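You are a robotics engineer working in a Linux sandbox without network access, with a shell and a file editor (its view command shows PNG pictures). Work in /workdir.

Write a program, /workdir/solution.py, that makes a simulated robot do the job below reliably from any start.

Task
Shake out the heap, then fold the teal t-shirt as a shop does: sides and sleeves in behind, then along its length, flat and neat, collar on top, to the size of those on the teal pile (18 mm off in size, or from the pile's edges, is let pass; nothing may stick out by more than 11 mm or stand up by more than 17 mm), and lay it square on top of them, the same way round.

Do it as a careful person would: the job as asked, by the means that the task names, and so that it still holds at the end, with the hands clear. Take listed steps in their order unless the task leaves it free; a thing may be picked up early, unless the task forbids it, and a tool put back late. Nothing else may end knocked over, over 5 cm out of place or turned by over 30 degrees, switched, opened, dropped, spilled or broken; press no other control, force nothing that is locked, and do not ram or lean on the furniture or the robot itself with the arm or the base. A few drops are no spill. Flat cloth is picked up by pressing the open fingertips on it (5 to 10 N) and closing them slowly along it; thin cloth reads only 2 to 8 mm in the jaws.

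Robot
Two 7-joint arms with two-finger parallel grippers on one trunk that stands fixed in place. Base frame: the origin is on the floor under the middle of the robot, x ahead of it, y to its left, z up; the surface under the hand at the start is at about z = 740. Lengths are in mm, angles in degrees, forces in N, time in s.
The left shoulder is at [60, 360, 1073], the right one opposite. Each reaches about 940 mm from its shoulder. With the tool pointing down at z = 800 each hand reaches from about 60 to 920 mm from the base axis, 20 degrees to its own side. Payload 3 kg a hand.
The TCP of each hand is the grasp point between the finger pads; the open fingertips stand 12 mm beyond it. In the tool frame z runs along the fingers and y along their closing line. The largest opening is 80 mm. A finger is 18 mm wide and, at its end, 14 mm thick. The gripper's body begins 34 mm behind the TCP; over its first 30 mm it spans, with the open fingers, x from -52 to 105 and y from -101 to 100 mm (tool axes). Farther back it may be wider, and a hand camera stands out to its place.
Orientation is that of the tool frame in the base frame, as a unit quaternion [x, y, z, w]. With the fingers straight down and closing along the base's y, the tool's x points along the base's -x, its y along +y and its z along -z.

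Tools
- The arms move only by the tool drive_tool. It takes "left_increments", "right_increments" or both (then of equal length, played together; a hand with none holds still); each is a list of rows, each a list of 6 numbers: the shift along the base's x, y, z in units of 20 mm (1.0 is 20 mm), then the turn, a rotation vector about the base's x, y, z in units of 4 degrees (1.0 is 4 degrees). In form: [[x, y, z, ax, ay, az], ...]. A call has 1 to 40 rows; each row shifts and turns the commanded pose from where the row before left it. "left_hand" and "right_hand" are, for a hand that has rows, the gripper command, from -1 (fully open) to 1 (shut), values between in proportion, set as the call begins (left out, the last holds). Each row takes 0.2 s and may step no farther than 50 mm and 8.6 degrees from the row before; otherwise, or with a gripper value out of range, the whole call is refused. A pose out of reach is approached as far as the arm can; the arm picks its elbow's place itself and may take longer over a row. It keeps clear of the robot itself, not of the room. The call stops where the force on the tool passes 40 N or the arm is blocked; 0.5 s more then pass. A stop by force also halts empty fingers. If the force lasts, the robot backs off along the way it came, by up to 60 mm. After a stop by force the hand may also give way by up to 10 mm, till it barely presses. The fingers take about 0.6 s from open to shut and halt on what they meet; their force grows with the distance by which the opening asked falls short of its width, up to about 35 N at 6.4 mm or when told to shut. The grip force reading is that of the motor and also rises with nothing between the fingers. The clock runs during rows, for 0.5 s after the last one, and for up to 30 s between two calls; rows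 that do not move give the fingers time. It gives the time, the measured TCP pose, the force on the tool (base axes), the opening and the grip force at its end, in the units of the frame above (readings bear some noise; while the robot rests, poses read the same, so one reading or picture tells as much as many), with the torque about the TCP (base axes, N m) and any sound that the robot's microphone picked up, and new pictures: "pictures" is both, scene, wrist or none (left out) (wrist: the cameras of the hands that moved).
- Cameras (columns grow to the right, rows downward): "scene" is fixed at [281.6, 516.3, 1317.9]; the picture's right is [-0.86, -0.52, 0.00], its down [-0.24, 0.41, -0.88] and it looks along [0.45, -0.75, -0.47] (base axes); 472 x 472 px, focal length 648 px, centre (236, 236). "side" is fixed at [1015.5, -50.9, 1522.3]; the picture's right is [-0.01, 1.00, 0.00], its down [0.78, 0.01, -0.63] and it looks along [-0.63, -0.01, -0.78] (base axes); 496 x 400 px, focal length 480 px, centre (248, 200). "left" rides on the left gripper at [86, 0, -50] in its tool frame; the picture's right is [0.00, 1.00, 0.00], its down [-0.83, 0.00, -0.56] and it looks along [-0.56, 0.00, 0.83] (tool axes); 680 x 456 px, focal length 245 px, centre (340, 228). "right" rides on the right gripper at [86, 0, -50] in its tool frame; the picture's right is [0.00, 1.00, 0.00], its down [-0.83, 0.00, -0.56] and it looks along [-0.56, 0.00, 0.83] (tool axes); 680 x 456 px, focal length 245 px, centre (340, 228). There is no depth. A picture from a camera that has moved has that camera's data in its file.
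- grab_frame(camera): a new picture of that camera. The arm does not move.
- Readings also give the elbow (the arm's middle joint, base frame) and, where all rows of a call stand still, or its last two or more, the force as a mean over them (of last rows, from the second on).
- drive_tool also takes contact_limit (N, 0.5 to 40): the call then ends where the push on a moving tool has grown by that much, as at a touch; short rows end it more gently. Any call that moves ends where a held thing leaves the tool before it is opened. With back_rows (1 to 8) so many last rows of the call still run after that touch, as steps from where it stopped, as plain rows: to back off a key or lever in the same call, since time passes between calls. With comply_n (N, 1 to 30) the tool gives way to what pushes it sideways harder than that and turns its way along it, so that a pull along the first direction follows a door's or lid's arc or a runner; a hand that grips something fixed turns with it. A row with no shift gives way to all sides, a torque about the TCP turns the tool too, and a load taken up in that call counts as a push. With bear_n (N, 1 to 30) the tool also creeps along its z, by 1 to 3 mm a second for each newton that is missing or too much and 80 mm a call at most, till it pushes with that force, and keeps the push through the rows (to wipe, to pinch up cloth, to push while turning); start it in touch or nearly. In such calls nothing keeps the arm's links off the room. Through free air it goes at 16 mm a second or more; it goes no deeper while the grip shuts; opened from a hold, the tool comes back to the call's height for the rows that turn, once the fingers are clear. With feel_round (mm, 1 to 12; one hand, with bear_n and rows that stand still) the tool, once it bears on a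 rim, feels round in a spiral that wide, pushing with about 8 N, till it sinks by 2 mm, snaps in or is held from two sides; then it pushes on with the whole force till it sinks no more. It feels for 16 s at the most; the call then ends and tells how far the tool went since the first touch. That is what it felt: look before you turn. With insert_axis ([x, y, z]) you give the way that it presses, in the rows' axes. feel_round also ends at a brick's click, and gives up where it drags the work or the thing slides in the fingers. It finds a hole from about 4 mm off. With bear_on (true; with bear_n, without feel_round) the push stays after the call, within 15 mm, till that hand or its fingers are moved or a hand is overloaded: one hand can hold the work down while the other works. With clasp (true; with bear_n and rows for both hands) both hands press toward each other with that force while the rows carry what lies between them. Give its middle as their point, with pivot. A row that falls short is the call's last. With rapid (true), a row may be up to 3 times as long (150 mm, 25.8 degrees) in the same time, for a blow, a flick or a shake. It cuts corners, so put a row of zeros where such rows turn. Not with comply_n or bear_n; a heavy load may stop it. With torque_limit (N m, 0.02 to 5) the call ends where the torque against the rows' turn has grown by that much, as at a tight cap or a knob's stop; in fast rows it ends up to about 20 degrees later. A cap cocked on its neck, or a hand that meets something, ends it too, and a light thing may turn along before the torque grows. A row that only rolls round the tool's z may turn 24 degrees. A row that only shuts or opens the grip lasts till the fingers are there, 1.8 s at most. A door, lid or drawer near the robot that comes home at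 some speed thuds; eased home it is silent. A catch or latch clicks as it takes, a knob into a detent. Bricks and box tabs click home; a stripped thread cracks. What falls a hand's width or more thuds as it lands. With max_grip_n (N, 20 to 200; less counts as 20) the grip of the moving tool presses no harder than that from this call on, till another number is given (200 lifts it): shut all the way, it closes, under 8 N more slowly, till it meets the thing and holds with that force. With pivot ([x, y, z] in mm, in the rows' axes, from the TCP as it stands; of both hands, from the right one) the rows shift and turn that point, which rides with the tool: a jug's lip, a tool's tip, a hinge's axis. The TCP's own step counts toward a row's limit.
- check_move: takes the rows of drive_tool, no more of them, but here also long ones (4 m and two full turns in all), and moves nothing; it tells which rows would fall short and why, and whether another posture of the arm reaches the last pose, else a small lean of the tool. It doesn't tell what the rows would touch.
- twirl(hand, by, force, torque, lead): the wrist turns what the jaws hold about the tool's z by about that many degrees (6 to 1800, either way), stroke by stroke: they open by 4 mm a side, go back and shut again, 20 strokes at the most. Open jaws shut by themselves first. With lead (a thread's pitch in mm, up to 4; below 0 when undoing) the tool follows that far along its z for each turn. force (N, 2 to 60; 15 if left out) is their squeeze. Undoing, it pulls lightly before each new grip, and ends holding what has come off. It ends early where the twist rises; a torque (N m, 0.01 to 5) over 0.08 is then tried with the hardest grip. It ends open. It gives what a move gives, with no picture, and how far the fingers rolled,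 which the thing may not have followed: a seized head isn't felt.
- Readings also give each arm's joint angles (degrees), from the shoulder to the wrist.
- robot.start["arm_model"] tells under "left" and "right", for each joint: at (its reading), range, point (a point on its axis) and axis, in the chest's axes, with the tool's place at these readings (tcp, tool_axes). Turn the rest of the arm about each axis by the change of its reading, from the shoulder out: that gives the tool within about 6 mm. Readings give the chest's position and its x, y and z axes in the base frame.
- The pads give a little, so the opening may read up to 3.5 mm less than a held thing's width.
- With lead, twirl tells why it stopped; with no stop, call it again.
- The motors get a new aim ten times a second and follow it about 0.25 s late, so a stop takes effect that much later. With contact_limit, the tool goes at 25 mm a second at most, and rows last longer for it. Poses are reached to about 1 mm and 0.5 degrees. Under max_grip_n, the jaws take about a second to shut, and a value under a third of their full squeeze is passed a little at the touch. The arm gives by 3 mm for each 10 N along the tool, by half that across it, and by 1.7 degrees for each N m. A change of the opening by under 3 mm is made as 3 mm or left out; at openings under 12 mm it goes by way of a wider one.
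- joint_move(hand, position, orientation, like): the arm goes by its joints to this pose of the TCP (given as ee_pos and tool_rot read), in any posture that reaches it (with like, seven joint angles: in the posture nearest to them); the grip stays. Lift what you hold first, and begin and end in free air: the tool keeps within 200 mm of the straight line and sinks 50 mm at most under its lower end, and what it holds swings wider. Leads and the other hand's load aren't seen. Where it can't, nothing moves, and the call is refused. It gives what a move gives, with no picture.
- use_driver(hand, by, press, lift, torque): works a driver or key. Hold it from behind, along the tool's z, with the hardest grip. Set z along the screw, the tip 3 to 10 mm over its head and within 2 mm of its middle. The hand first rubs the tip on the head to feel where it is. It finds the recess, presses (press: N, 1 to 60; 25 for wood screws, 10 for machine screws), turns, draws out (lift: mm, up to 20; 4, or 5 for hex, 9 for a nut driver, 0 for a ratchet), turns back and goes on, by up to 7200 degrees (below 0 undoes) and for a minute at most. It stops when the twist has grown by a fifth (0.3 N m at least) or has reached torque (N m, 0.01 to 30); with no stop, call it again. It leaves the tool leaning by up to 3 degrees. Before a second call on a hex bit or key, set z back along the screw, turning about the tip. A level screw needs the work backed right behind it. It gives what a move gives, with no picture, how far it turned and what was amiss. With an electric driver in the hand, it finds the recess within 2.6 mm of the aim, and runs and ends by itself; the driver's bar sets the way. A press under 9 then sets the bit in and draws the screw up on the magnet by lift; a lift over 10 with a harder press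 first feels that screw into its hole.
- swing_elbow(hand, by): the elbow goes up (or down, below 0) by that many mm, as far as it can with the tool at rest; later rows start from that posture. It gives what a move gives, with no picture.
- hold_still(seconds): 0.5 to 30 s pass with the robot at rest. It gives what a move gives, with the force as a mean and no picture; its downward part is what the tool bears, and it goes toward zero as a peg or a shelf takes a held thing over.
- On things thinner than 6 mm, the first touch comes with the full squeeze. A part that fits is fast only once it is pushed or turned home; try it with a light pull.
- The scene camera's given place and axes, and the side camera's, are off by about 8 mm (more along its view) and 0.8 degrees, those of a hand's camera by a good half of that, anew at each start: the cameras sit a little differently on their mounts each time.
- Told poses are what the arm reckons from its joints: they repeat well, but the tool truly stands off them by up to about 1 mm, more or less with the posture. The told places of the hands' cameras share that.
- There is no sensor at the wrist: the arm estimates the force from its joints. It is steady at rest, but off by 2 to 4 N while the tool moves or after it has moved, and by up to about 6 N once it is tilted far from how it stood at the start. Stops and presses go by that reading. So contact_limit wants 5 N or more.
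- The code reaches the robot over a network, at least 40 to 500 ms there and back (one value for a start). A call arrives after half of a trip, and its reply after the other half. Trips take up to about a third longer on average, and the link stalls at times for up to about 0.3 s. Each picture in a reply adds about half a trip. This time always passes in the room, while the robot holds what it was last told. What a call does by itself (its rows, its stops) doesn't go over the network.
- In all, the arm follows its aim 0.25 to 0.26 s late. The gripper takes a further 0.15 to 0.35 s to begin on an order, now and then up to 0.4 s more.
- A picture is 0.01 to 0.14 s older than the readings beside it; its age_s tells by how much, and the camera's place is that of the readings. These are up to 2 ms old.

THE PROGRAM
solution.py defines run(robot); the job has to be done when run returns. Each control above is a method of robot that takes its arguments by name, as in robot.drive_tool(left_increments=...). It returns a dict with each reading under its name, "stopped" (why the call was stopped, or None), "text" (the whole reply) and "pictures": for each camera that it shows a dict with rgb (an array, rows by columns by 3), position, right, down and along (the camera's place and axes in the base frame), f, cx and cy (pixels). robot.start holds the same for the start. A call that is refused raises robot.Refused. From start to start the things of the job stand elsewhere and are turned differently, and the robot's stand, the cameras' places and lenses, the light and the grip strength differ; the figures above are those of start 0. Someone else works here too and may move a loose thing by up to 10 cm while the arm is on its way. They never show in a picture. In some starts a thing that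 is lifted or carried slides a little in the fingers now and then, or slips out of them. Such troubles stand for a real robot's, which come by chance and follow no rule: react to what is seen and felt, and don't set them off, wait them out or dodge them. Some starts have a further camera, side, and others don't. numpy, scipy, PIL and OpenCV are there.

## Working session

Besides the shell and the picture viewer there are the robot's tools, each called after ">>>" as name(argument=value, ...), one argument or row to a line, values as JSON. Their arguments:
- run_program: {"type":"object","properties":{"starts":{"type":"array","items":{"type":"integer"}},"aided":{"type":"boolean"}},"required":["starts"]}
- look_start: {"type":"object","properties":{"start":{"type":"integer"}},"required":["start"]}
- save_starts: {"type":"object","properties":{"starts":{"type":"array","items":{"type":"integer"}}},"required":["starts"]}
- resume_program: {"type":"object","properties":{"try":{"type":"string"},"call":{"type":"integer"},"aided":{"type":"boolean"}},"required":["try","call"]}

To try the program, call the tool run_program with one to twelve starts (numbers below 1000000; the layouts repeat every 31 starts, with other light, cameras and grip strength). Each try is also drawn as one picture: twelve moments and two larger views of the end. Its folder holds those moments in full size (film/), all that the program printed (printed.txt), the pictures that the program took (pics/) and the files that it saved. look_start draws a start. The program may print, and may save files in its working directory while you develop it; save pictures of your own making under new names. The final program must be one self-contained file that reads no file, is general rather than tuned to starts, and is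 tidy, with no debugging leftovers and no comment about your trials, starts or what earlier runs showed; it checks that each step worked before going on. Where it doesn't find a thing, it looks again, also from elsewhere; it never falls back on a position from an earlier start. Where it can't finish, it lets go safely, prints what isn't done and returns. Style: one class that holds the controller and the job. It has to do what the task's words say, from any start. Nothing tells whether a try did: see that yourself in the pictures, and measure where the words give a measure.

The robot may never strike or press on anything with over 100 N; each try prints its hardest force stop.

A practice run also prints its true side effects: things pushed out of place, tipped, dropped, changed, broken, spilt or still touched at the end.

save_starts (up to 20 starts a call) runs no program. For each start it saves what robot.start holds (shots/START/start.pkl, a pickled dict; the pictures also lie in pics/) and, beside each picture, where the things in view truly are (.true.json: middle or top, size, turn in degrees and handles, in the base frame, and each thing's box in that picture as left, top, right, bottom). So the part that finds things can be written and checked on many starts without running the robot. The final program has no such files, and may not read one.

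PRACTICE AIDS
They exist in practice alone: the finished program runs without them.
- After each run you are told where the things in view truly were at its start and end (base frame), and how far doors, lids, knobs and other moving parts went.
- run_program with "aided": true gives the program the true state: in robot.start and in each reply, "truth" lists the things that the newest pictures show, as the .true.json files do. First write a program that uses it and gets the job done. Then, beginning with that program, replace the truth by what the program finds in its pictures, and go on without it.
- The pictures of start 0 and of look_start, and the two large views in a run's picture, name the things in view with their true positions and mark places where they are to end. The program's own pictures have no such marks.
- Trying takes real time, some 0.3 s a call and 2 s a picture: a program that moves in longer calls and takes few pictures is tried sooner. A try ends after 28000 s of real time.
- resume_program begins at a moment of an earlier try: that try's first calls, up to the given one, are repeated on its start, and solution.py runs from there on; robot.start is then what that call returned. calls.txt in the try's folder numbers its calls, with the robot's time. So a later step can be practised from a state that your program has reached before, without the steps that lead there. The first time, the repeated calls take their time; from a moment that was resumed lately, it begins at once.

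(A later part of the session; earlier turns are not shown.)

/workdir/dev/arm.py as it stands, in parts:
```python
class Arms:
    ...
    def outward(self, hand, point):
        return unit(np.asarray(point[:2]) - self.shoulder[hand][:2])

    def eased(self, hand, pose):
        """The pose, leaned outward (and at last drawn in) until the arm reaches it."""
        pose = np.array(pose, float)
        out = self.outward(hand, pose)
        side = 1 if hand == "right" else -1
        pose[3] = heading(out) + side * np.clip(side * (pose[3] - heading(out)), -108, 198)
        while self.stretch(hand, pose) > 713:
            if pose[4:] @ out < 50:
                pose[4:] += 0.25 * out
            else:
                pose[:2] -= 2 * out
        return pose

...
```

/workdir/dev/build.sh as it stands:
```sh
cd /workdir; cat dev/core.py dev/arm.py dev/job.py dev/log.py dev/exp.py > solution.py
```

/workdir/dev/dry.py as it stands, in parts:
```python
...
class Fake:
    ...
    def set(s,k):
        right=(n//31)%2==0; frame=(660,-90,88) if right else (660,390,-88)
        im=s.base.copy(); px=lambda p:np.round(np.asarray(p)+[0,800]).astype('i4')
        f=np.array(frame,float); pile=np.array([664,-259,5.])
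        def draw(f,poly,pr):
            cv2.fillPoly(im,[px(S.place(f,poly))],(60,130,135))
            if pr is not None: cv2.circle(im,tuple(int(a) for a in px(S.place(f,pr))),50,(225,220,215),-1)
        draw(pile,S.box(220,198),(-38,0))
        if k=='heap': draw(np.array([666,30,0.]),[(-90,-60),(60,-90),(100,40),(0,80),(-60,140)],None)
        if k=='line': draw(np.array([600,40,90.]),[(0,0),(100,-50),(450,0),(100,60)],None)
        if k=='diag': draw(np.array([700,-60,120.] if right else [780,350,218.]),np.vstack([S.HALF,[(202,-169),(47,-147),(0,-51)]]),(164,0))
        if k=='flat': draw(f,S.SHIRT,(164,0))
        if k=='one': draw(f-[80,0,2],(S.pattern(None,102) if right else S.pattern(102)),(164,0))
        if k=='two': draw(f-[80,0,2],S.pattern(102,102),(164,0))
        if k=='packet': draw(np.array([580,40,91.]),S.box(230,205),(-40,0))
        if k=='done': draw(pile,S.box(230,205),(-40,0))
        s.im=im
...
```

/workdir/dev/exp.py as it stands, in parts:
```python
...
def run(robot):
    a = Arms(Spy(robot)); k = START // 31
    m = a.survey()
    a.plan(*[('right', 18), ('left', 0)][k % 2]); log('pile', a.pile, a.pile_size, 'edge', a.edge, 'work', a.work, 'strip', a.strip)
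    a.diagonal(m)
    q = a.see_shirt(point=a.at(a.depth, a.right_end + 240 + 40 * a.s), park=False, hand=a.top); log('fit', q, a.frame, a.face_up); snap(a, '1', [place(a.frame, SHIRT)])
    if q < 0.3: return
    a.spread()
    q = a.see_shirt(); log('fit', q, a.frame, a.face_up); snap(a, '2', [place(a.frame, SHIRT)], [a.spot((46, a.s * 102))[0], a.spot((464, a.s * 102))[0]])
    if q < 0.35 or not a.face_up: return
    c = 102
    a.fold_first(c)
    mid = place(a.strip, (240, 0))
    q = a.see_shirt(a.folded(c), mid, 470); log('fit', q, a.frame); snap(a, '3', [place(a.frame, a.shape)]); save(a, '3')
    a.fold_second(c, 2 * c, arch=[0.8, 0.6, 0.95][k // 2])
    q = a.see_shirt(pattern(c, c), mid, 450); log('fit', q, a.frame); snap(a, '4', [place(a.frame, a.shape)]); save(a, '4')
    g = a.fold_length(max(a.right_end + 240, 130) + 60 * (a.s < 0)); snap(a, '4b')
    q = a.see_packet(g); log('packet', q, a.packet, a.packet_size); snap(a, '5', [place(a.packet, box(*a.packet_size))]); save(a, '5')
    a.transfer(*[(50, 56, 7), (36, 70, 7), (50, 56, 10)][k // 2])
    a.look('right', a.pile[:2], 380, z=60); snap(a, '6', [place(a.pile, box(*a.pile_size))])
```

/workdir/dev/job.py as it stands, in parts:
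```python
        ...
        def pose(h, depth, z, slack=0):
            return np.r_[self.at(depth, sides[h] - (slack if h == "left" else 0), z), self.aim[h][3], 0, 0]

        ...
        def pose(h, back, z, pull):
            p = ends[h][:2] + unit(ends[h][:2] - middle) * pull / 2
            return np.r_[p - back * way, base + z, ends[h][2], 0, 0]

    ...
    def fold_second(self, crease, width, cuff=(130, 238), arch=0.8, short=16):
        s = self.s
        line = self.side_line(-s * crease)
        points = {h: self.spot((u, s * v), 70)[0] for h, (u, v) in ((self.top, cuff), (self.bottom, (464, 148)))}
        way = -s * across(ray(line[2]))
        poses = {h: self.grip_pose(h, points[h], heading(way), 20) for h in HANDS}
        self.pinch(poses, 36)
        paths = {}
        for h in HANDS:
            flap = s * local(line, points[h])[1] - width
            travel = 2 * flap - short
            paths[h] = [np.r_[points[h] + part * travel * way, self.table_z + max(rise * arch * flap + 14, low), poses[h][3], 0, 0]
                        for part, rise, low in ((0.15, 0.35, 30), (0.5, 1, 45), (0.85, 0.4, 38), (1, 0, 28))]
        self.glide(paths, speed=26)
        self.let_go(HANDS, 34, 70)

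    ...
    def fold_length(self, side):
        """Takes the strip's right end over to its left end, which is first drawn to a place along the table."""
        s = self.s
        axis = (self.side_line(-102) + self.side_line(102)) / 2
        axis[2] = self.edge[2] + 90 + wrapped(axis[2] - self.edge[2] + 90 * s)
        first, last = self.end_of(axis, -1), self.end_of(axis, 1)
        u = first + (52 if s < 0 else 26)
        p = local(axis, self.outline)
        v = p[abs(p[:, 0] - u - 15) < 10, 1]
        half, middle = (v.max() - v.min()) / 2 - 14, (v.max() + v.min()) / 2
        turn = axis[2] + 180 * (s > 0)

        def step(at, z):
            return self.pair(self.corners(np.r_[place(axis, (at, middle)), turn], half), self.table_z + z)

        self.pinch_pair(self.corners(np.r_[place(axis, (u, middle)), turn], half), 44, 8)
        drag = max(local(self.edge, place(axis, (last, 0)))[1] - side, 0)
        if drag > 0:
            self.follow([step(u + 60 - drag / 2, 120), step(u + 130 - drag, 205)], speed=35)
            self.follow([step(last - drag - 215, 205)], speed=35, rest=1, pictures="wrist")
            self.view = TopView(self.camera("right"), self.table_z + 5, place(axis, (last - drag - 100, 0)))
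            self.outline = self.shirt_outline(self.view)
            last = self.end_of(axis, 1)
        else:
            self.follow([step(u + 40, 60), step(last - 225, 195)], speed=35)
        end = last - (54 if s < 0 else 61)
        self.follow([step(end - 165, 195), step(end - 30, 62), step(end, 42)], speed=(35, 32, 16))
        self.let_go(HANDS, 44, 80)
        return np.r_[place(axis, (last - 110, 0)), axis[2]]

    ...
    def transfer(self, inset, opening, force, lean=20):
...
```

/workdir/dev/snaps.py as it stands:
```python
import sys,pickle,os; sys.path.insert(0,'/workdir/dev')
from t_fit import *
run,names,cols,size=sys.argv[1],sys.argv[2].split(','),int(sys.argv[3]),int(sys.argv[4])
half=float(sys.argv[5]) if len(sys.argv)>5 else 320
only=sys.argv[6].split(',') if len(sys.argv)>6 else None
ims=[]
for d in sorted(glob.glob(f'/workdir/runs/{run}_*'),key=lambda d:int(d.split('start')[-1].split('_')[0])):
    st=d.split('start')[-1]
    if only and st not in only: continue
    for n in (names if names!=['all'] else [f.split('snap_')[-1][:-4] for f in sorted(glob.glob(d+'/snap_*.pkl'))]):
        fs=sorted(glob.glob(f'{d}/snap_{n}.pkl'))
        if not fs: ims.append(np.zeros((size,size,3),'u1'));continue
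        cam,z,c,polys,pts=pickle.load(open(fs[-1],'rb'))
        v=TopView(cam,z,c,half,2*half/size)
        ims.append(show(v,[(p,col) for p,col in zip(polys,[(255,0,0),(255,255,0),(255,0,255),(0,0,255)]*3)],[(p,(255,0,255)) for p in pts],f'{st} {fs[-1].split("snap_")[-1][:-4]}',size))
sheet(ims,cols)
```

```bash
cd /workdir && sed -i 's/poses = {h: self.grip_pose(h, points\[h\], heading(way), 20) for h in HANDS}/poses = {h: self.grip_pose(h, points[h], heading(way), 90) for h in HANDS}/' dev/job.py && sh dev/build.sh && python3 dev/dry.py 0 && python3 dev/dry.py 31 && grep -A48 'STATE 3' /tmp/dry_start0/log.txt | cut -c1-150
```

```text
LOW ['drive', 'glide', 'follow', 'transfer'] [np.float64(499.300914203312), np.float64(187.18591916554124), np.float64(731.7822267537831)]
LOW ['drive', 'glide', 'follow', 'transfer'] [np.float64(501.58998842563693), np.float64(219.7113929697433), np.float64(701.6763023383775)]
LOW ['drive', 'glide', 'follow', 'transfer'] [np.float64(504.10298815409385), np.float64(228.37229222499607), np.float64(716.1763023383775)]
LOW ['drive', 'glide', 'follow', 'transfer'] [np.float64(506.6159878825508), np.float64(237.03319148024883), np.float64(730.6763023383775)]
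LOW ['drive', 'glide', 'follow', 'transfer'] [np.float64(509.12898761100774), np.float64(245.69409073550162), np.float64(745.1763023383775)]
LOW ['drive', 'glide', 'follow', 'transfer'] [np.float64(670.2026960075416), np.float64(175.15821234003994), np.float64(731.7822267537831)]
LOW ['drive', 'glide', 'follow', 'transfer'] [np.float64(672.4917702298666), np.float64(207.683686144242), np.float64(701.6763023383775)]
LOW ['drive', 'glide', 'follow', 'transfer'] [np.float64(669.9787705014096), np.float64(199.0227868889892), np.float64(716.1763023383775)]
LOW ['drive', 'glide', 'follow', 'transfer'] [np.float64(667.4657707729527), np.float64(190.36188763373644), np.float64(730.6763023383775)]
LOW ['drive', 'glide', 'follow', 'transfer'] [np.float64(664.9527710444959), np.float64(181.70098837848366), np.float64(745.1763023383775)]
LOW ['drive', 'glide', 'follow', 'transfer'] [np.float64(550.1006820082337), np.float64(-167.39518281983797), np.float64(742.6763023383775)]
LOW ['drive', 'glide', 'follow', 'transfer'] [np.float64(552.5913822475986), np.float64(-167.17974763787595), np.float64(725.6763023383775)]
LOW ['drive', 'glide', 'follow', 'transfer'] [np.float64(537.5768272202604), np.float64(-168.47844402183657), np.float64(740.4135852819812)]
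LOW ['drive', 'glide', 'follow', 'transfer'] [np.float64(564.8644120555061), np.float64(-338.08237340668893), np.float64(742.6763023383775)]
LOW ['drive', 'glide', 'follow', 'transfer'] [np.float64(567.3551122948711), np.float64(-337.86693822472694), np.float64(725.6763023383775)]
LOW ['drive', 'glide', 'follow', 'transfer'] [np.float64(552.3405572675329), np.float64(-339.1656346086875), np.float64(740.4135852819812)]
LOW ['drive', 'glide', 'follow', 'transfer'] [np.float64(664.75), np.float64(159.44378473498776), np.float64(744.7)]
LOW ['drive', 'glide', 'follow', 'transfer'] [np.float64(664.75), np.float64(187.24378473498774), np.float64(718.9)]
LOW ['drive', 'glide', 'follow', 'transfer'] [np.float64(664.75), np.float64(215.04378473498775), np.float64(693.1)]
LOW ['drive', 'glide', 'follow', 'transfer'] [np.float64(662.1627300011442), np.float64(225.237499779274), np.float64(707.6)]
LOW ['drive', 'glide', 'follow', 'transfer'] [np.float64(659.5754600022883), np.float64(235.43121482356025), np.float64(722.1)]
LOW ['drive', 'glide', 'follow', 'transfer'] [np.float64(656.9881900034325), np.float64(245.62492986784648), np.float64(736.6)]
LOW ['drive', 'glide', 'follow', 'transfer'] [np.float64(493.75), np.float64(159.44378473498776), np.float64(744.7)]
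LOW ['drive', 'glide', 'follow', 'transfer'] [np.float64(493.75), np.float64(187.24378473498774), np.float64(718.9)]
LOW ['drive', 'glide', 'follow', 'transfer'] [np.float64(493.75), np.float64(215.04378473498775), np.float64(693.1)]
LOW ['drive', 'glide', 'follow', 'transfer'] [np.float64(496.33726999885585), np.float64(204.8500696907015), np.float64(707.6)]
LOW ['drive', 'glide', 'follow', 'transfer'] [np.float64(498.9245399977117), np.float64(194.65635464641525), np.float64(722.1)]
LOW ['drive', 'glide', 'follow', 'transfer'] [np.float64(501.51180999656754), np.float64(184.46263960212903), np.float64(736.6)]
LOW ['drive', 'glide', 'follow', 'transfer'] [np.float64(551.4119775108168), np.float64(-182.55539942149812), np.float64(734.1)]
LOW ['drive', 'glide', 'follow', 'transfer'] [np.float64(553.9026777501819), np.float64(-182.33996423953607), np.float64(717.1)]
LOW ['drive', 'glide', 'follow', 'transfer'] [np.float64(537.4640561703727), np.float64(-183.76183644048533), np.float64(733.2666666666667)]
LOW ['drive', 'glide', 'follow', 'transfer'] [np.float64(566.1477439570181), np.float64(-352.9192957940659), np.float64(734.1)]
LOW ['drive', 'glide', 'follow', 'transfer'] [np.float64(568.6384441963831), np.float64(-352.7038606121038), np.float64(717.1)]
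LOW ['drive', 'glide', 'follow', 'transfer'] [np.float64(552.199822616574), np.float64(-354.12573281305305), np.float64(733.2666666666667)]
STATE 3 42
#43 pinch/fold_second r10 t=80.6 (2.8/0) l:[761, 364, 782] F[0, 0, 0] w36.0 r:[825, 17, 784] F[0, 0, 0] w36.0
     ! 
#44 pinch/fold_second r3 t=82.0 (1.4/0) l:[761, 364, 755] F[0, 0, 0] w36.0 r:[825, 17, 756] F[0, 0, 0] w36.0
     ! 
#45 pinch/fold_second r1 t=83.0 (1.0/0) l:[761, 364, 755] F[0, 0, 0] w3.0 r:[825, 17, 756] F[0, 0, 0] w3.0
     ! 
#46 fold_second r15 t=86.8 (3.8/0) l:[683, 370, 770] F[0, 0, 0] w3.0 r:[568, 40, 770] F[0, 0, 0] w3.0
     ! 
#47 let_go/fold_second r1 t=87.8 (1.0/0) l:[683, 370, 770] F[0, 0, 0] w34.0 r:[568, 40, 770] F[0, 0, 0] w34.0
     ! 
#48 let_go/fold_second r2 t=89.0 (1.2/0) l:[683, 370, 840] F[0, 0, 0] w34.0 r:[568, 40, 840] F[0, 0, 0] w34.0
     ! 
#49 look/see_shirt r6 t=91.0 (2.0/0) l:[574, 204, 1104] F[0, 0, 0] w80.0 r:[470, -400, 1022] F[0, 0, 0] w80.0
     ! 
fit 1.0 [579.6902872  -90.53337705  85.9686648 ]
STATE 4 49
#50 pinch/pinch_pair r11 t=94.0 (3.0/0) l:[494, -33, 787] F[0, 0, 0] w44.0
     ! 
#51 pinch/pinch_pair r3 t=95.4 (1.4/0) l:[494, -33, 760] F[0, 0, 0] w44.0
     ! 
#52 pinch/pinch_pair r1 t=96.4 (1.0/0) l:[494, -33, 760] F[0, 0, 0] w3.0
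     ! 
#53 pinch_pair/fold_length r5 t=98.2 (1.8/0) l:[494, -33, 790] F[0, 0, 0] w3.0
     ! 
#54 pinch/pinch_pair r8 t=100.6 (2.4/0) r:[672, -45, 787] F[0, 0, 0] w44.0
     ! 
#55 pinch/pinch_pair r3 t=102.0 (1.4/0) r:[672, -45, 760] F[0, 0, 0] w44.0
     ! 
#56 pinch/pinch_pair r1 t=103.0 (1.0/0) r:[672, -45, 760] F[0, 0, 0] w3.0
     ! 
#57 pinch_pair/fold_length r1 t=104.0 (1.0/0) r:[672, -45, 780] F[0, 0, 0] w3.0
     ! 
#58 follow/fold_length r6 t=106.0 (2.0/0) l:[490, -92, 947] F[0, 0, 0] w3.0 r:[668, -104, 947] F[0, 0, 0] w3.0
     ! 
#59 follow/fold_length r4 t=107.6 (1.6/0) l:[496, -8, 947] F[0, 0, 0] w3.0 r:[674, -20, 947] F[0, 0, 0] w3.0
     ! 
#60 follow/fold_length r15 t=111.4 (3.8/0) l:[521, 347, 784] F[0, 0, 0] w3.0 r:[663, 295, 784] F[0, 0, 0] w3.0
     ! 
#61 let_go/fold_length r1 t=112.4 (1.0/0) l:[521, 347, 784] F[0, 0, 0] w44.0 r:[663, 295, 784] F[0, 0, 0] w44.0
     ! 
#62 let_go/fold_length r2 t=113.6 (1.2/0) l:[521, 347, 864] F[0, 0, 0] w44.0 r:[663, 295, 864] F[0, 0, 0] w44.0
     ! 
#63 look/see_packet r9 t=116.2 (2.6/0) l:[531, 285, 1054] F[0, 0, 0] w80.0 r:[470, -400, 1022] F[0, 0, 0] w80.0
     ! 
packet 0.0 [606.15058025 285.03196532  85.97428169] [225. 205.]
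STATE 5 63
#64 pinch/pinch_pair r11 t=119.2 (3.0/0) l:[495, 120, 797] F[0, 0, 0] w56.0
     ! 
```

```bash
cd /workdir && sed -i 's/step(u + 130 - drag, 205)/step(u + 100 - drag, 205)/' dev/job.py && python3 - <<'EOF'
s=open('/workdir/dev/arm.py').read()
s=s.replace("        out = self.outward(hand, pose)\n","        pose[2] = max(pose[2], self.table_z + 10)\n        out = self.outward(hand, pose)\n")
open('/workdir/dev/arm.py','w').write(s)
s=open('/workdir/dev/exp.py').read()
s=s.replace("    a.transfer(","    if q < 0.5: return\n    a.transfer(")
open('/workdir/dev/exp.py','w').write(s)
s=open('/workdir/dev/dry.py').read()
s=s.replace("np.array([580,40,91.])","np.array([600,270,86.] if right else [580,200,91.])")
open('/workdir/dev/dry.py','w').write(s)
EOF
sh dev/build.sh && python3 dev/dry.py 0 && python3 dev/dry.py 31 && grep -A48 'STATE 5' /tmp/dry_start0/log.txt | grep -v '!' | cut -c1-150;  grep -A70 'STATE 4' /tmp/dry_start31/log.txt | grep -v '!' | cut -c1-150
```

```text
STATE 5 63
#64 pinch/pinch_pair r11 t=119.4 (3.0/0) l:[519, 340, 797] F[0, 0, 0] w56.0
#65 pinch/pinch_pair r3 t=120.8 (1.4/0) l:[519, 340, 770] F[0, 0, 0] w56.0
#66 pinch/pinch_pair r1 t=121.8 (1.0/0) l:[519, 340, 770] F[0, 0, 0] w3.0
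#67 pinch_pair/transfer r4 t=123.4 (1.6/0) l:[519, 340, 800] F[0, 0, 0] w3.0
#68 pinch/pinch_pair r12 t=126.6 (3.2/0) r:[659, 302, 798] F[0, 0, 0] w56.0
#69 pinch/pinch_pair r3 t=128.0 (1.4/0) r:[655, 297, 771] F[0, 0, 0] w56.0
#70 pinch/pinch_pair r1 t=129.0 (1.0/0) r:[655, 297, 771] F[0, 0, 0] w3.0
#71 pinch_pair/transfer r1 t=130.0 (1.0/0) r:[655, 297, 791] F[0, 0, 0] w3.0
#72 follow/transfer r20 t=134.8 (4.8/0) l:[587, 283, 997] F[0, 0, 0] w3.0 r:[602, 112, 997] F[0, 0, 0] w3.0
#73 follow/transfer r13 t=138.2 (3.4/0) l:[549, -181, 997] F[0, 0, 0] w3.0 r:[564, -353, 997] F[0, 0, 0] w3.0
#74 follow/transfer r10 t=141.0 (2.8/0) l:[697, -169, 824] F[0, 0, 0] w3.0 r:[712, -340, 824] F[0, 0, 0] w3.0
#75 let_go/transfer r1 t=142.0 (1.0/0) l:[697, -169, 824] F[0, 0, 0] w56.0 r:[712, -340, 824] F[0, 0, 0] w56.0
#76 let_go/transfer r2 t=143.2 (1.2/0) l:[697, -169, 904] F[0, 0, 0] w56.0 r:[712, -340, 904] F[0, 0, 0] w56.0
#77 look r8 t=145.6 (2.4/0) l:[470, 400, 1022] F[0, 0, 0] w80.0 r:[587, -258, 1034] F[0, 0, 0] w80.0
STATE 4 49
#50 pinch/pinch_pair r9 t=94.2 (2.6/0) r:[492, -64, 787] F[0, 0, 0] w44.0
#51 pinch/pinch_pair r3 t=95.6 (1.4/0) r:[492, -64, 760] F[0, 0, 0] w44.0
#52 pinch/pinch_pair r1 t=96.6 (1.0/0) r:[492, -64, 760] F[0, 0, 0] w3.0
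#53 pinch_pair/fold_length r5 t=98.4 (1.8/0) r:[492, -64, 790] F[0, 0, 0] w3.0
#54 pinch/pinch_pair r8 t=100.8 (2.4/0) l:[669, -64, 787] F[0, 0, 0] w44.0
#55 pinch/pinch_pair r3 t=102.2 (1.4/0) l:[669, -64, 760] F[0, 0, 0] w44.0
#56 pinch/pinch_pair r1 t=103.2 (1.0/0) l:[669, -64, 760] F[0, 0, 0] w3.0
#57 pinch_pair/fold_length r1 t=104.2 (1.0/0) l:[669, -64, 780] F[0, 0, 0] w3.0
#58 follow/fold_length r7 t=106.4 (2.2/0) l:[669, -214, 947] F[0, 0, 0] w3.0 r:[492, -214, 947] F[0, 0, 0] w3.0
#59 follow/fold_length r5 t=108.2 (1.8/0) l:[669, -75, 947] F[0, 0, 0] w3.0 r:[492, -75, 947] F[0, 0, 0] w3.0
#60 follow/fold_length r17 t=112.4 (4.2/0) l:[669, 337, 784] F[0, 0, 0] w3.0 r:[492, 337, 784] F[0, 0, 0] w3.0
#61 let_go/fold_length r1 t=113.4 (1.0/0) l:[669, 337, 784] F[0, 0, 0] w44.0 r:[492, 337, 784] F[0, 0, 0] w44.0
#62 let_go/fold_length r2 t=114.6 (1.2/0) l:[669, 337, 864] F[0, 0, 0] w44.0 r:[492, 337, 864] F[0, 0, 0] w44.0
#63 look/see_packet r9 t=117.2 (2.6/0) l:[505, 288, 1054] F[0, 0, 0] w80.0 r:[470, -400, 1022] F[0, 0, 0] w80.0
packet 0.32098765432098764 [578.23942715 287.54403238  91.25207979] [225.         200.70902647]
STATE 5 63
```

>>> run_program(
  starts=[1,32,63,94,125,156,3,34,65,96,127,158],
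  aided=true,
)

```text
start 1: the program ran to its end; ended at 72 s after 32 calls; force stops 0; side effects: none; picture: runs/014_start1/film.png
truly, at the start (base frame, mm): teal t-shirt middle [431.0, -31.0, 770.0], its own corners (two of the hem, then the upper outer ends) [[354.0, -8.0, 742.0], [419.0, -59.0, 745.0], [416.0, -116.0, 741.0], [379.0, 60.0, 741.0]], the middle of its top edge [529.0, -60.0, 749.0], 18% lying open; folded teal t-shirt middle [476.0, -321.0, 771.0], turned -90.0 degrees; folded teal t-shirt middle [485.0, -317.0, 750.0], turned -92.0 degrees
truly, at the end (base frame, mm): teal t-shirt middle [485.0, 324.0, 752.0], its own corners (two of the hem, then the upper outer ends) [[473.0, 383.0, 742.0], [385.0, 352.0, 780.0], [749.0, 340.0, 776.0], [386.0, 240.0, 748.0]], the middle of its top edge [540.0, 388.0, 741.0], 35% lying open; folded teal t-shirt middle [476.0, -321.0, 771.0], turned -90.0 degrees; folded teal t-shirt middle [485.0, -317.0, 750.0], turned -92.0 degrees

start 32: the program ran to its end; ended at 166 s after 64 calls; force stops 1, the hardest at 40 N; side effects: none; picture: runs/014_start32/film.png
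truly, at the start (base frame, mm): teal t-shirt middle [431.0, -31.0, 770.0], its own corners (two of the hem, then the upper outer ends) [[354.0, -8.0, 742.0], [419.0, -59.0, 745.0], [416.0, -116.0, 741.0], [379.0, 60.0, 741.0]], the middle of its top edge [529.0, -59.0, 749.0], 18% lying open; folded teal t-shirt middle [476.0, -321.0, 771.0], turned -90.0 degrees; folded teal t-shirt middle [485.0, -317.0, 750.0], turned -92.0 degrees
truly, at the end (base frame, mm): teal t-shirt middle [385.0, 7.0, 754.0], its own corners (two of the hem, then the upper outer ends) [[374.0, -134.0, 748.0], [386.0, 59.0, 794.0], [383.0, 94.0, 755.0], [355.0, 37.0, 751.0]], the middle of its top edge [389.0, 163.0, 742.0], 31% lying open; folded teal t-shirt middle [476.0, -321.0, 771.0], turned -90.0 degrees; folded teal t-shirt middle [485.0, -317.0, 750.0], turned -92.0 degrees

start 63: the program ran to its end; ended at 80 s after 33 calls; force stops 1, the hardest at 40 N; side effects: none; picture: runs/014_start63/film.png
truly, at the start (base frame, mm): teal t-shirt middle [431.0, -31.0, 770.0], its own corners (two of the hem, then the upper outer ends) [[354.0, -8.0, 742.0], [419.0, -59.0, 745.0], [416.0, -116.0, 741.0], [379.0, 60.0, 741.0]], the middle of its top edge [529.0, -60.0, 749.0], 18% lying open; folded teal t-shirt middle [476.0, -321.0, 771.0], turned -90.0 degrees; folded teal t-shirt middle [485.0, -317.0, 750.0], turned -92.0 degrees
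truly, at the end (base frame, mm): teal t-shirt middle [493.0, 327.0, 753.0], its own corners (two of the hem, then the upper outer ends) [[462.0, 343.0, 742.0], [390.0, 263.0, 790.0], [736.0, 330.0, 778.0], [421.0, 237.0, 742.0]], the middle of its top edge [534.0, 415.0, 742.0], 34% lying open; folded teal t-shirt middle [476.0, -321.0, 771.0], turned -90.0 degrees; folded teal t-shirt middle [485.0, -317.0, 750.0], turned -92.0 degrees

start 94: the program ran to its end; ended at 173 s after 78 calls; force stops 1, the hardest at 40 N; side effects: none; picture: runs/014_start94/film.png
truly, at the start (base frame, mm): teal t-shirt middle [431.0, -31.0, 770.0], its own corners (two of the hem, then the upper outer ends) [[354.0, -8.0, 742.0], [419.0, -59.0, 745.0], [416.0, -116.0, 741.0], [379.0, 60.0, 741.0]], the middle of its top edge [529.0, -59.0, 749.0], 18% lying open; folded teal t-shirt middle [476.0, -321.0, 771.0], turned -90.0 degrees; folded teal t-shirt middle [485.0, -317.0, 750.0], turned -92.0 degrees
truly, at the end (base frame, mm): teal t-shirt middle [448.0, -3.0, 753.0], its own corners (two of the hem, then the upper outer ends) [[500.0, 79.0, 769.0], [397.0, 55.0, 764.0], [480.0, 41.0, 751.0], [412.0, 1.0, 758.0]], the middle of its top edge [467.0, 128.0, 742.0], 28% lying open; folded teal t-shirt middle [476.0, -321.0, 771.0], turned -90.0 degrees; folded teal t-shirt middle [485.0, -317.0, 750.0], turned -92.0 degrees

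start 125: the program ran to its end; ended at 86 s after 32 calls; force stops 0; side effects: none; picture: runs/014_start125/film.png
truly, at the start (base frame, mm): teal t-shirt middle [431.0, -31.0, 770.0], its own corners (two of the hem, then the upper outer ends) [[354.0, -8.0, 742.0], [419.0, -59.0, 745.0], [416.0, -116.0, 741.0], [379.0, 60.0, 741.0]], the middle of its top edge [529.0, -60.0, 749.0], 18% lying open; folded teal t-shirt middle [476.0, -321.0, 771.0], turned -90.0 degrees; folded teal t-shirt middle [485.0, -317.0, 750.0], turned -92.0 degrees
truly, at the end (base frame, mm): teal t-shirt middle [476.0, 318.0, 750.0], its own corners (two of the hem, then the upper outer ends) [[508.0, 348.0, 742.0], [374.0, 267.0, 776.0], [702.0, 325.0, 776.0], [400.0, 206.0, 742.0]], the middle of its top edge [502.0, 406.0, 742.0], 35% lying open; folded teal t-shirt middle [476.0, -321.0, 771.0], turned -90.0 degrees; folded teal t-shirt middle [485.0, -317.0, 750.0], turned -92.0 degrees

start 156: the program ran to its end; ended at 179 s after 78 calls; force stops 1, the hardest at 40 N; side effects: none; picture: runs/014_start156/film.png
truly, at the start (base frame, mm): teal t-shirt middle [431.0, -31.0, 770.0], its own corners (two of the hem, then the upper outer ends) [[354.0, -8.0, 742.0], [419.0, -59.0, 745.0], [416.0, -116.0, 741.0], [379.0, 60.0, 741.0]], the middle of its top edge [529.0, -59.0, 749.0], 18% lying open; folded teal t-shirt middle [476.0, -321.0, 771.0], turned -90.0 degrees; folded teal t-shirt middle [485.0, -317.0, 750.0], turned -92.0 degrees
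truly, at the end (base frame, mm): teal t-shirt middle [436.0, 173.0, 752.0], its own corners (two of the hem, then the upper outer ends) [[568.0, 219.0, 758.0], [422.0, 286.0, 744.0], [482.0, 226.0, 745.0], [413.0, 168.0, 754.0]], the middle of its top edge [445.0, 298.0, 742.0], 28% lying open; folded teal t-shirt middle [476.0, -321.0, 771.0], turned -90.0 degrees; folded teal t-shirt middle [485.0, -317.0, 750.0], turned -92.0 degrees

start 3: the program ran to its end; ended at 180 s after 77 calls; force stops 0; side effects: none; picture: runs/014_start3/film.png
truly, at the start (base frame, mm): teal t-shirt middle [511.0, 6.0, 770.0], its own corners (two of the hem, then the upper outer ends) [[448.0, 56.0, 742.0], [489.0, -15.0, 745.0], [465.0, -67.0, 741.0], [496.0, 110.0, 741.0]], the middle of its top edge [592.0, -56.0, 749.0], 18% lying open; folded teal t-shirt middle [576.0, -276.0, 771.0], turned -83.0 degrees; folded teal t-shirt middle [588.0, -266.0, 750.0], turned -86.0 degrees
truly, at the end (base frame, mm): teal t-shirt middle [519.0, -173.0, 788.0], its own corners (two of the hem, then the upper outer ends) [[620.0, -189.0, 783.0], [406.0, -159.0, 758.0], [579.0, -136.0, 745.0], [564.0, -205.0, 790.0]], the middle of its top edge [531.0, -259.0, 817.0], 18% lying open; folded teal t-shirt middle [576.0, -276.0, 771.0], turned -83.0 degrees; folded teal t-shirt middle [588.0, -266.0, 750.0], turned -86.0 degrees

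start 34: the program ran to its end; ended at 193 s after 77 calls; force stops 0; side effects: none; picture: runs/014_start34/film.png
truly, at the start (base frame, mm): teal t-shirt middle [511.0, 6.0, 770.0], its own corners (two of the hem, then the upper outer ends) [[448.0, 56.0, 742.0], [489.0, -15.0, 745.0], [465.0, -67.0, 741.0], [496.0, 110.0, 741.0]], the middle of its top edge [592.0, -56.0, 749.0], 18% lying open; folded teal t-shirt middle [576.0, -276.0, 771.0], turned -83.0 degrees; folded teal t-shirt middle [588.0, -266.0, 750.0], turned -86.0 degrees
truly, at the end (base frame, mm): teal t-shirt middle [470.0, -1.0, 754.0], its own corners (two of the hem, then the upper outer ends) [[566.0, 45.0, 756.0], [456.0, 103.0, 774.0], [531.0, 49.0, 745.0], [438.0, -11.0, 759.0]], the middle of its top edge [491.0, 129.0, 742.0], 27% lying open; folded teal t-shirt middle [576.0, -276.0, 771.0], turned -83.0 degrees; folded teal t-shirt middle [588.0, -266.0, 750.0], turned -86.0 degrees

start 65: the program ran to its end; ended at 44 s after 21 calls; force stops 0; side effects: class shirt is still touched; picture: runs/014_start65/film.png
truly, at the start (base frame, mm): teal t-shirt middle [511.0, 6.0, 770.0], its own corners (two of the hem, then the upper outer ends) [[448.0, 56.0, 742.0], [489.0, -16.0, 745.0], [465.0, -67.0, 741.0], [496.0, 110.0, 741.0]], the middle of its top edge [591.0, -56.0, 749.0], 18% lying open; folded teal t-shirt middle [575.0, -276.0, 771.0], turned -83.0 degrees; folded teal t-shirt middle [588.0, -267.0, 750.0], turned -86.0 degrees
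truly, at the end (base frame, mm): teal t-shirt middle [499.0, 104.0, 752.0], its own corners (two of the hem, then the upper outer ends) [[525.0, 153.0, 764.0], [580.0, 256.0, 742.0], [443.0, 310.0, 750.0], [483.0, -107.0, 752.0]], the middle of its top edge [592.0, 112.0, 755.0], 35% lying open

start 96: the program ran to its end; ended at 174 s after 77 calls; force stops 0; side effects: none; picture: runs/014_start96/film.png
truly, at the start (base frame, mm): teal t-shirt middle [511.0, 6.0, 770.0], its own corners (two of the hem, then the upper outer ends) [[448.0, 56.0, 742.0], [489.0, -15.0, 745.0], [465.0, -67.0, 741.0], [496.0, 110.0, 741.0]], the middle of its top edge [592.0, -56.0, 749.0], 18% lying open; folded teal t-shirt middle [576.0, -276.0, 771.0], turned -83.0 degrees; folded teal t-shirt middle [588.0, -266.0, 750.0], turned -86.0 degrees
truly, at the end (base frame, mm): teal t-shirt middle [473.0, 11.0, 753.0], its own corners (two of the hem, then the upper outer ends) [[536.0, 40.0, 788.0], [424.0, 82.0, 791.0], [525.0, 63.0, 745.0], [451.0, 19.0, 760.0]], the middle of its top edge [495.0, 136.0, 742.0], 27% lying open; folded teal t-shirt middle [576.0, -276.0, 771.0], turned -83.0 degrees; folded teal t-shirt middle [588.0, -266.0, 750.0], turned -86.0 degrees

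start 127: the program ran to its end; ended at 197 s after 77 calls; force stops 0; side effects: none; picture: runs/014_start127/film.png
truly, at the start (base frame, mm): teal t-shirt middle [511.0, 6.0, 770.0], its own corners (two of the hem, then the upper outer ends) [[448.0, 56.0, 742.0], [489.0, -15.0, 745.0], [465.0, -67.0, 741.0], [496.0, 110.0, 741.0]], the middle of its top edge [592.0, -56.0, 749.0], 18% lying open; folded teal t-shirt middle [576.0, -276.0, 771.0], turned -83.0 degrees; folded teal t-shirt middle [588.0, -266.0, 750.0], turned -86.0 degrees
truly, at the end (base frame, mm): teal t-shirt middle [525.0, -221.0, 783.0], its own corners (two of the hem, then the upper outer ends) [[511.0, -36.0, 747.0], [587.0, -69.0, 750.0], [570.0, -310.0, 787.0], [515.0, -177.0, 784.0]], the middle of its top edge [585.0, -279.0, 802.0], 33% lying open; folded teal t-shirt middle [576.0, -276.0, 771.0], turned -83.0 degrees; folded teal t-shirt middle [588.0, -266.0, 750.0], turned -86.0 degrees

start 158: the program ran to its end; ended at 167 s after 78 calls; force stops 1, the hardest at 40 N; side effects: none; picture: runs/014_start158/film.png
truly, at the start (base frame, mm): teal t-shirt middle [511.0, 6.0, 770.0], its own corners (two of the hem, then the upper outer ends) [[448.0, 56.0, 742.0], [489.0, -15.0, 745.0], [465.0, -67.0, 741.0], [496.0, 110.0, 741.0]], the middle of its top edge [592.0, -56.0, 749.0], 18% lying open; folded teal t-shirt middle [576.0, -276.0, 771.0], turned -83.0 degrees; folded teal t-shirt middle [588.0, -266.0, 750.0], turned -86.0 degrees
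truly, at the end (base frame, mm): teal t-shirt middle [480.0, 6.0, 752.0], its own corners (two of the hem, then the upper outer ends) [[592.0, 58.0, 768.0], [411.0, 68.0, 754.0], [513.0, 82.0, 746.0], [472.0, -4.0, 756.0]], the middle of its top edge [511.0, 139.0, 742.0], 29% lying open; folded teal t-shirt middle [576.0, -276.0, 771.0], turned -83.0 degrees; folded teal t-shirt middle [588.0, -266.0, 750.0], turned -86.0 degrees
```

```bash
cd /workdir && python3 dev/snaps.py 014 1,2,3,4,5,6 6 300 340 32,94,156,34,96,158 && cp /tmp/m.png /tmp/m1.png && python3 dev/snaps.py 014 1,2,3,4,5,6 6 300 340 1,63,3,127,65 && cp /tmp/m.png /tmp/m2.png
```

```text
(no output)
```

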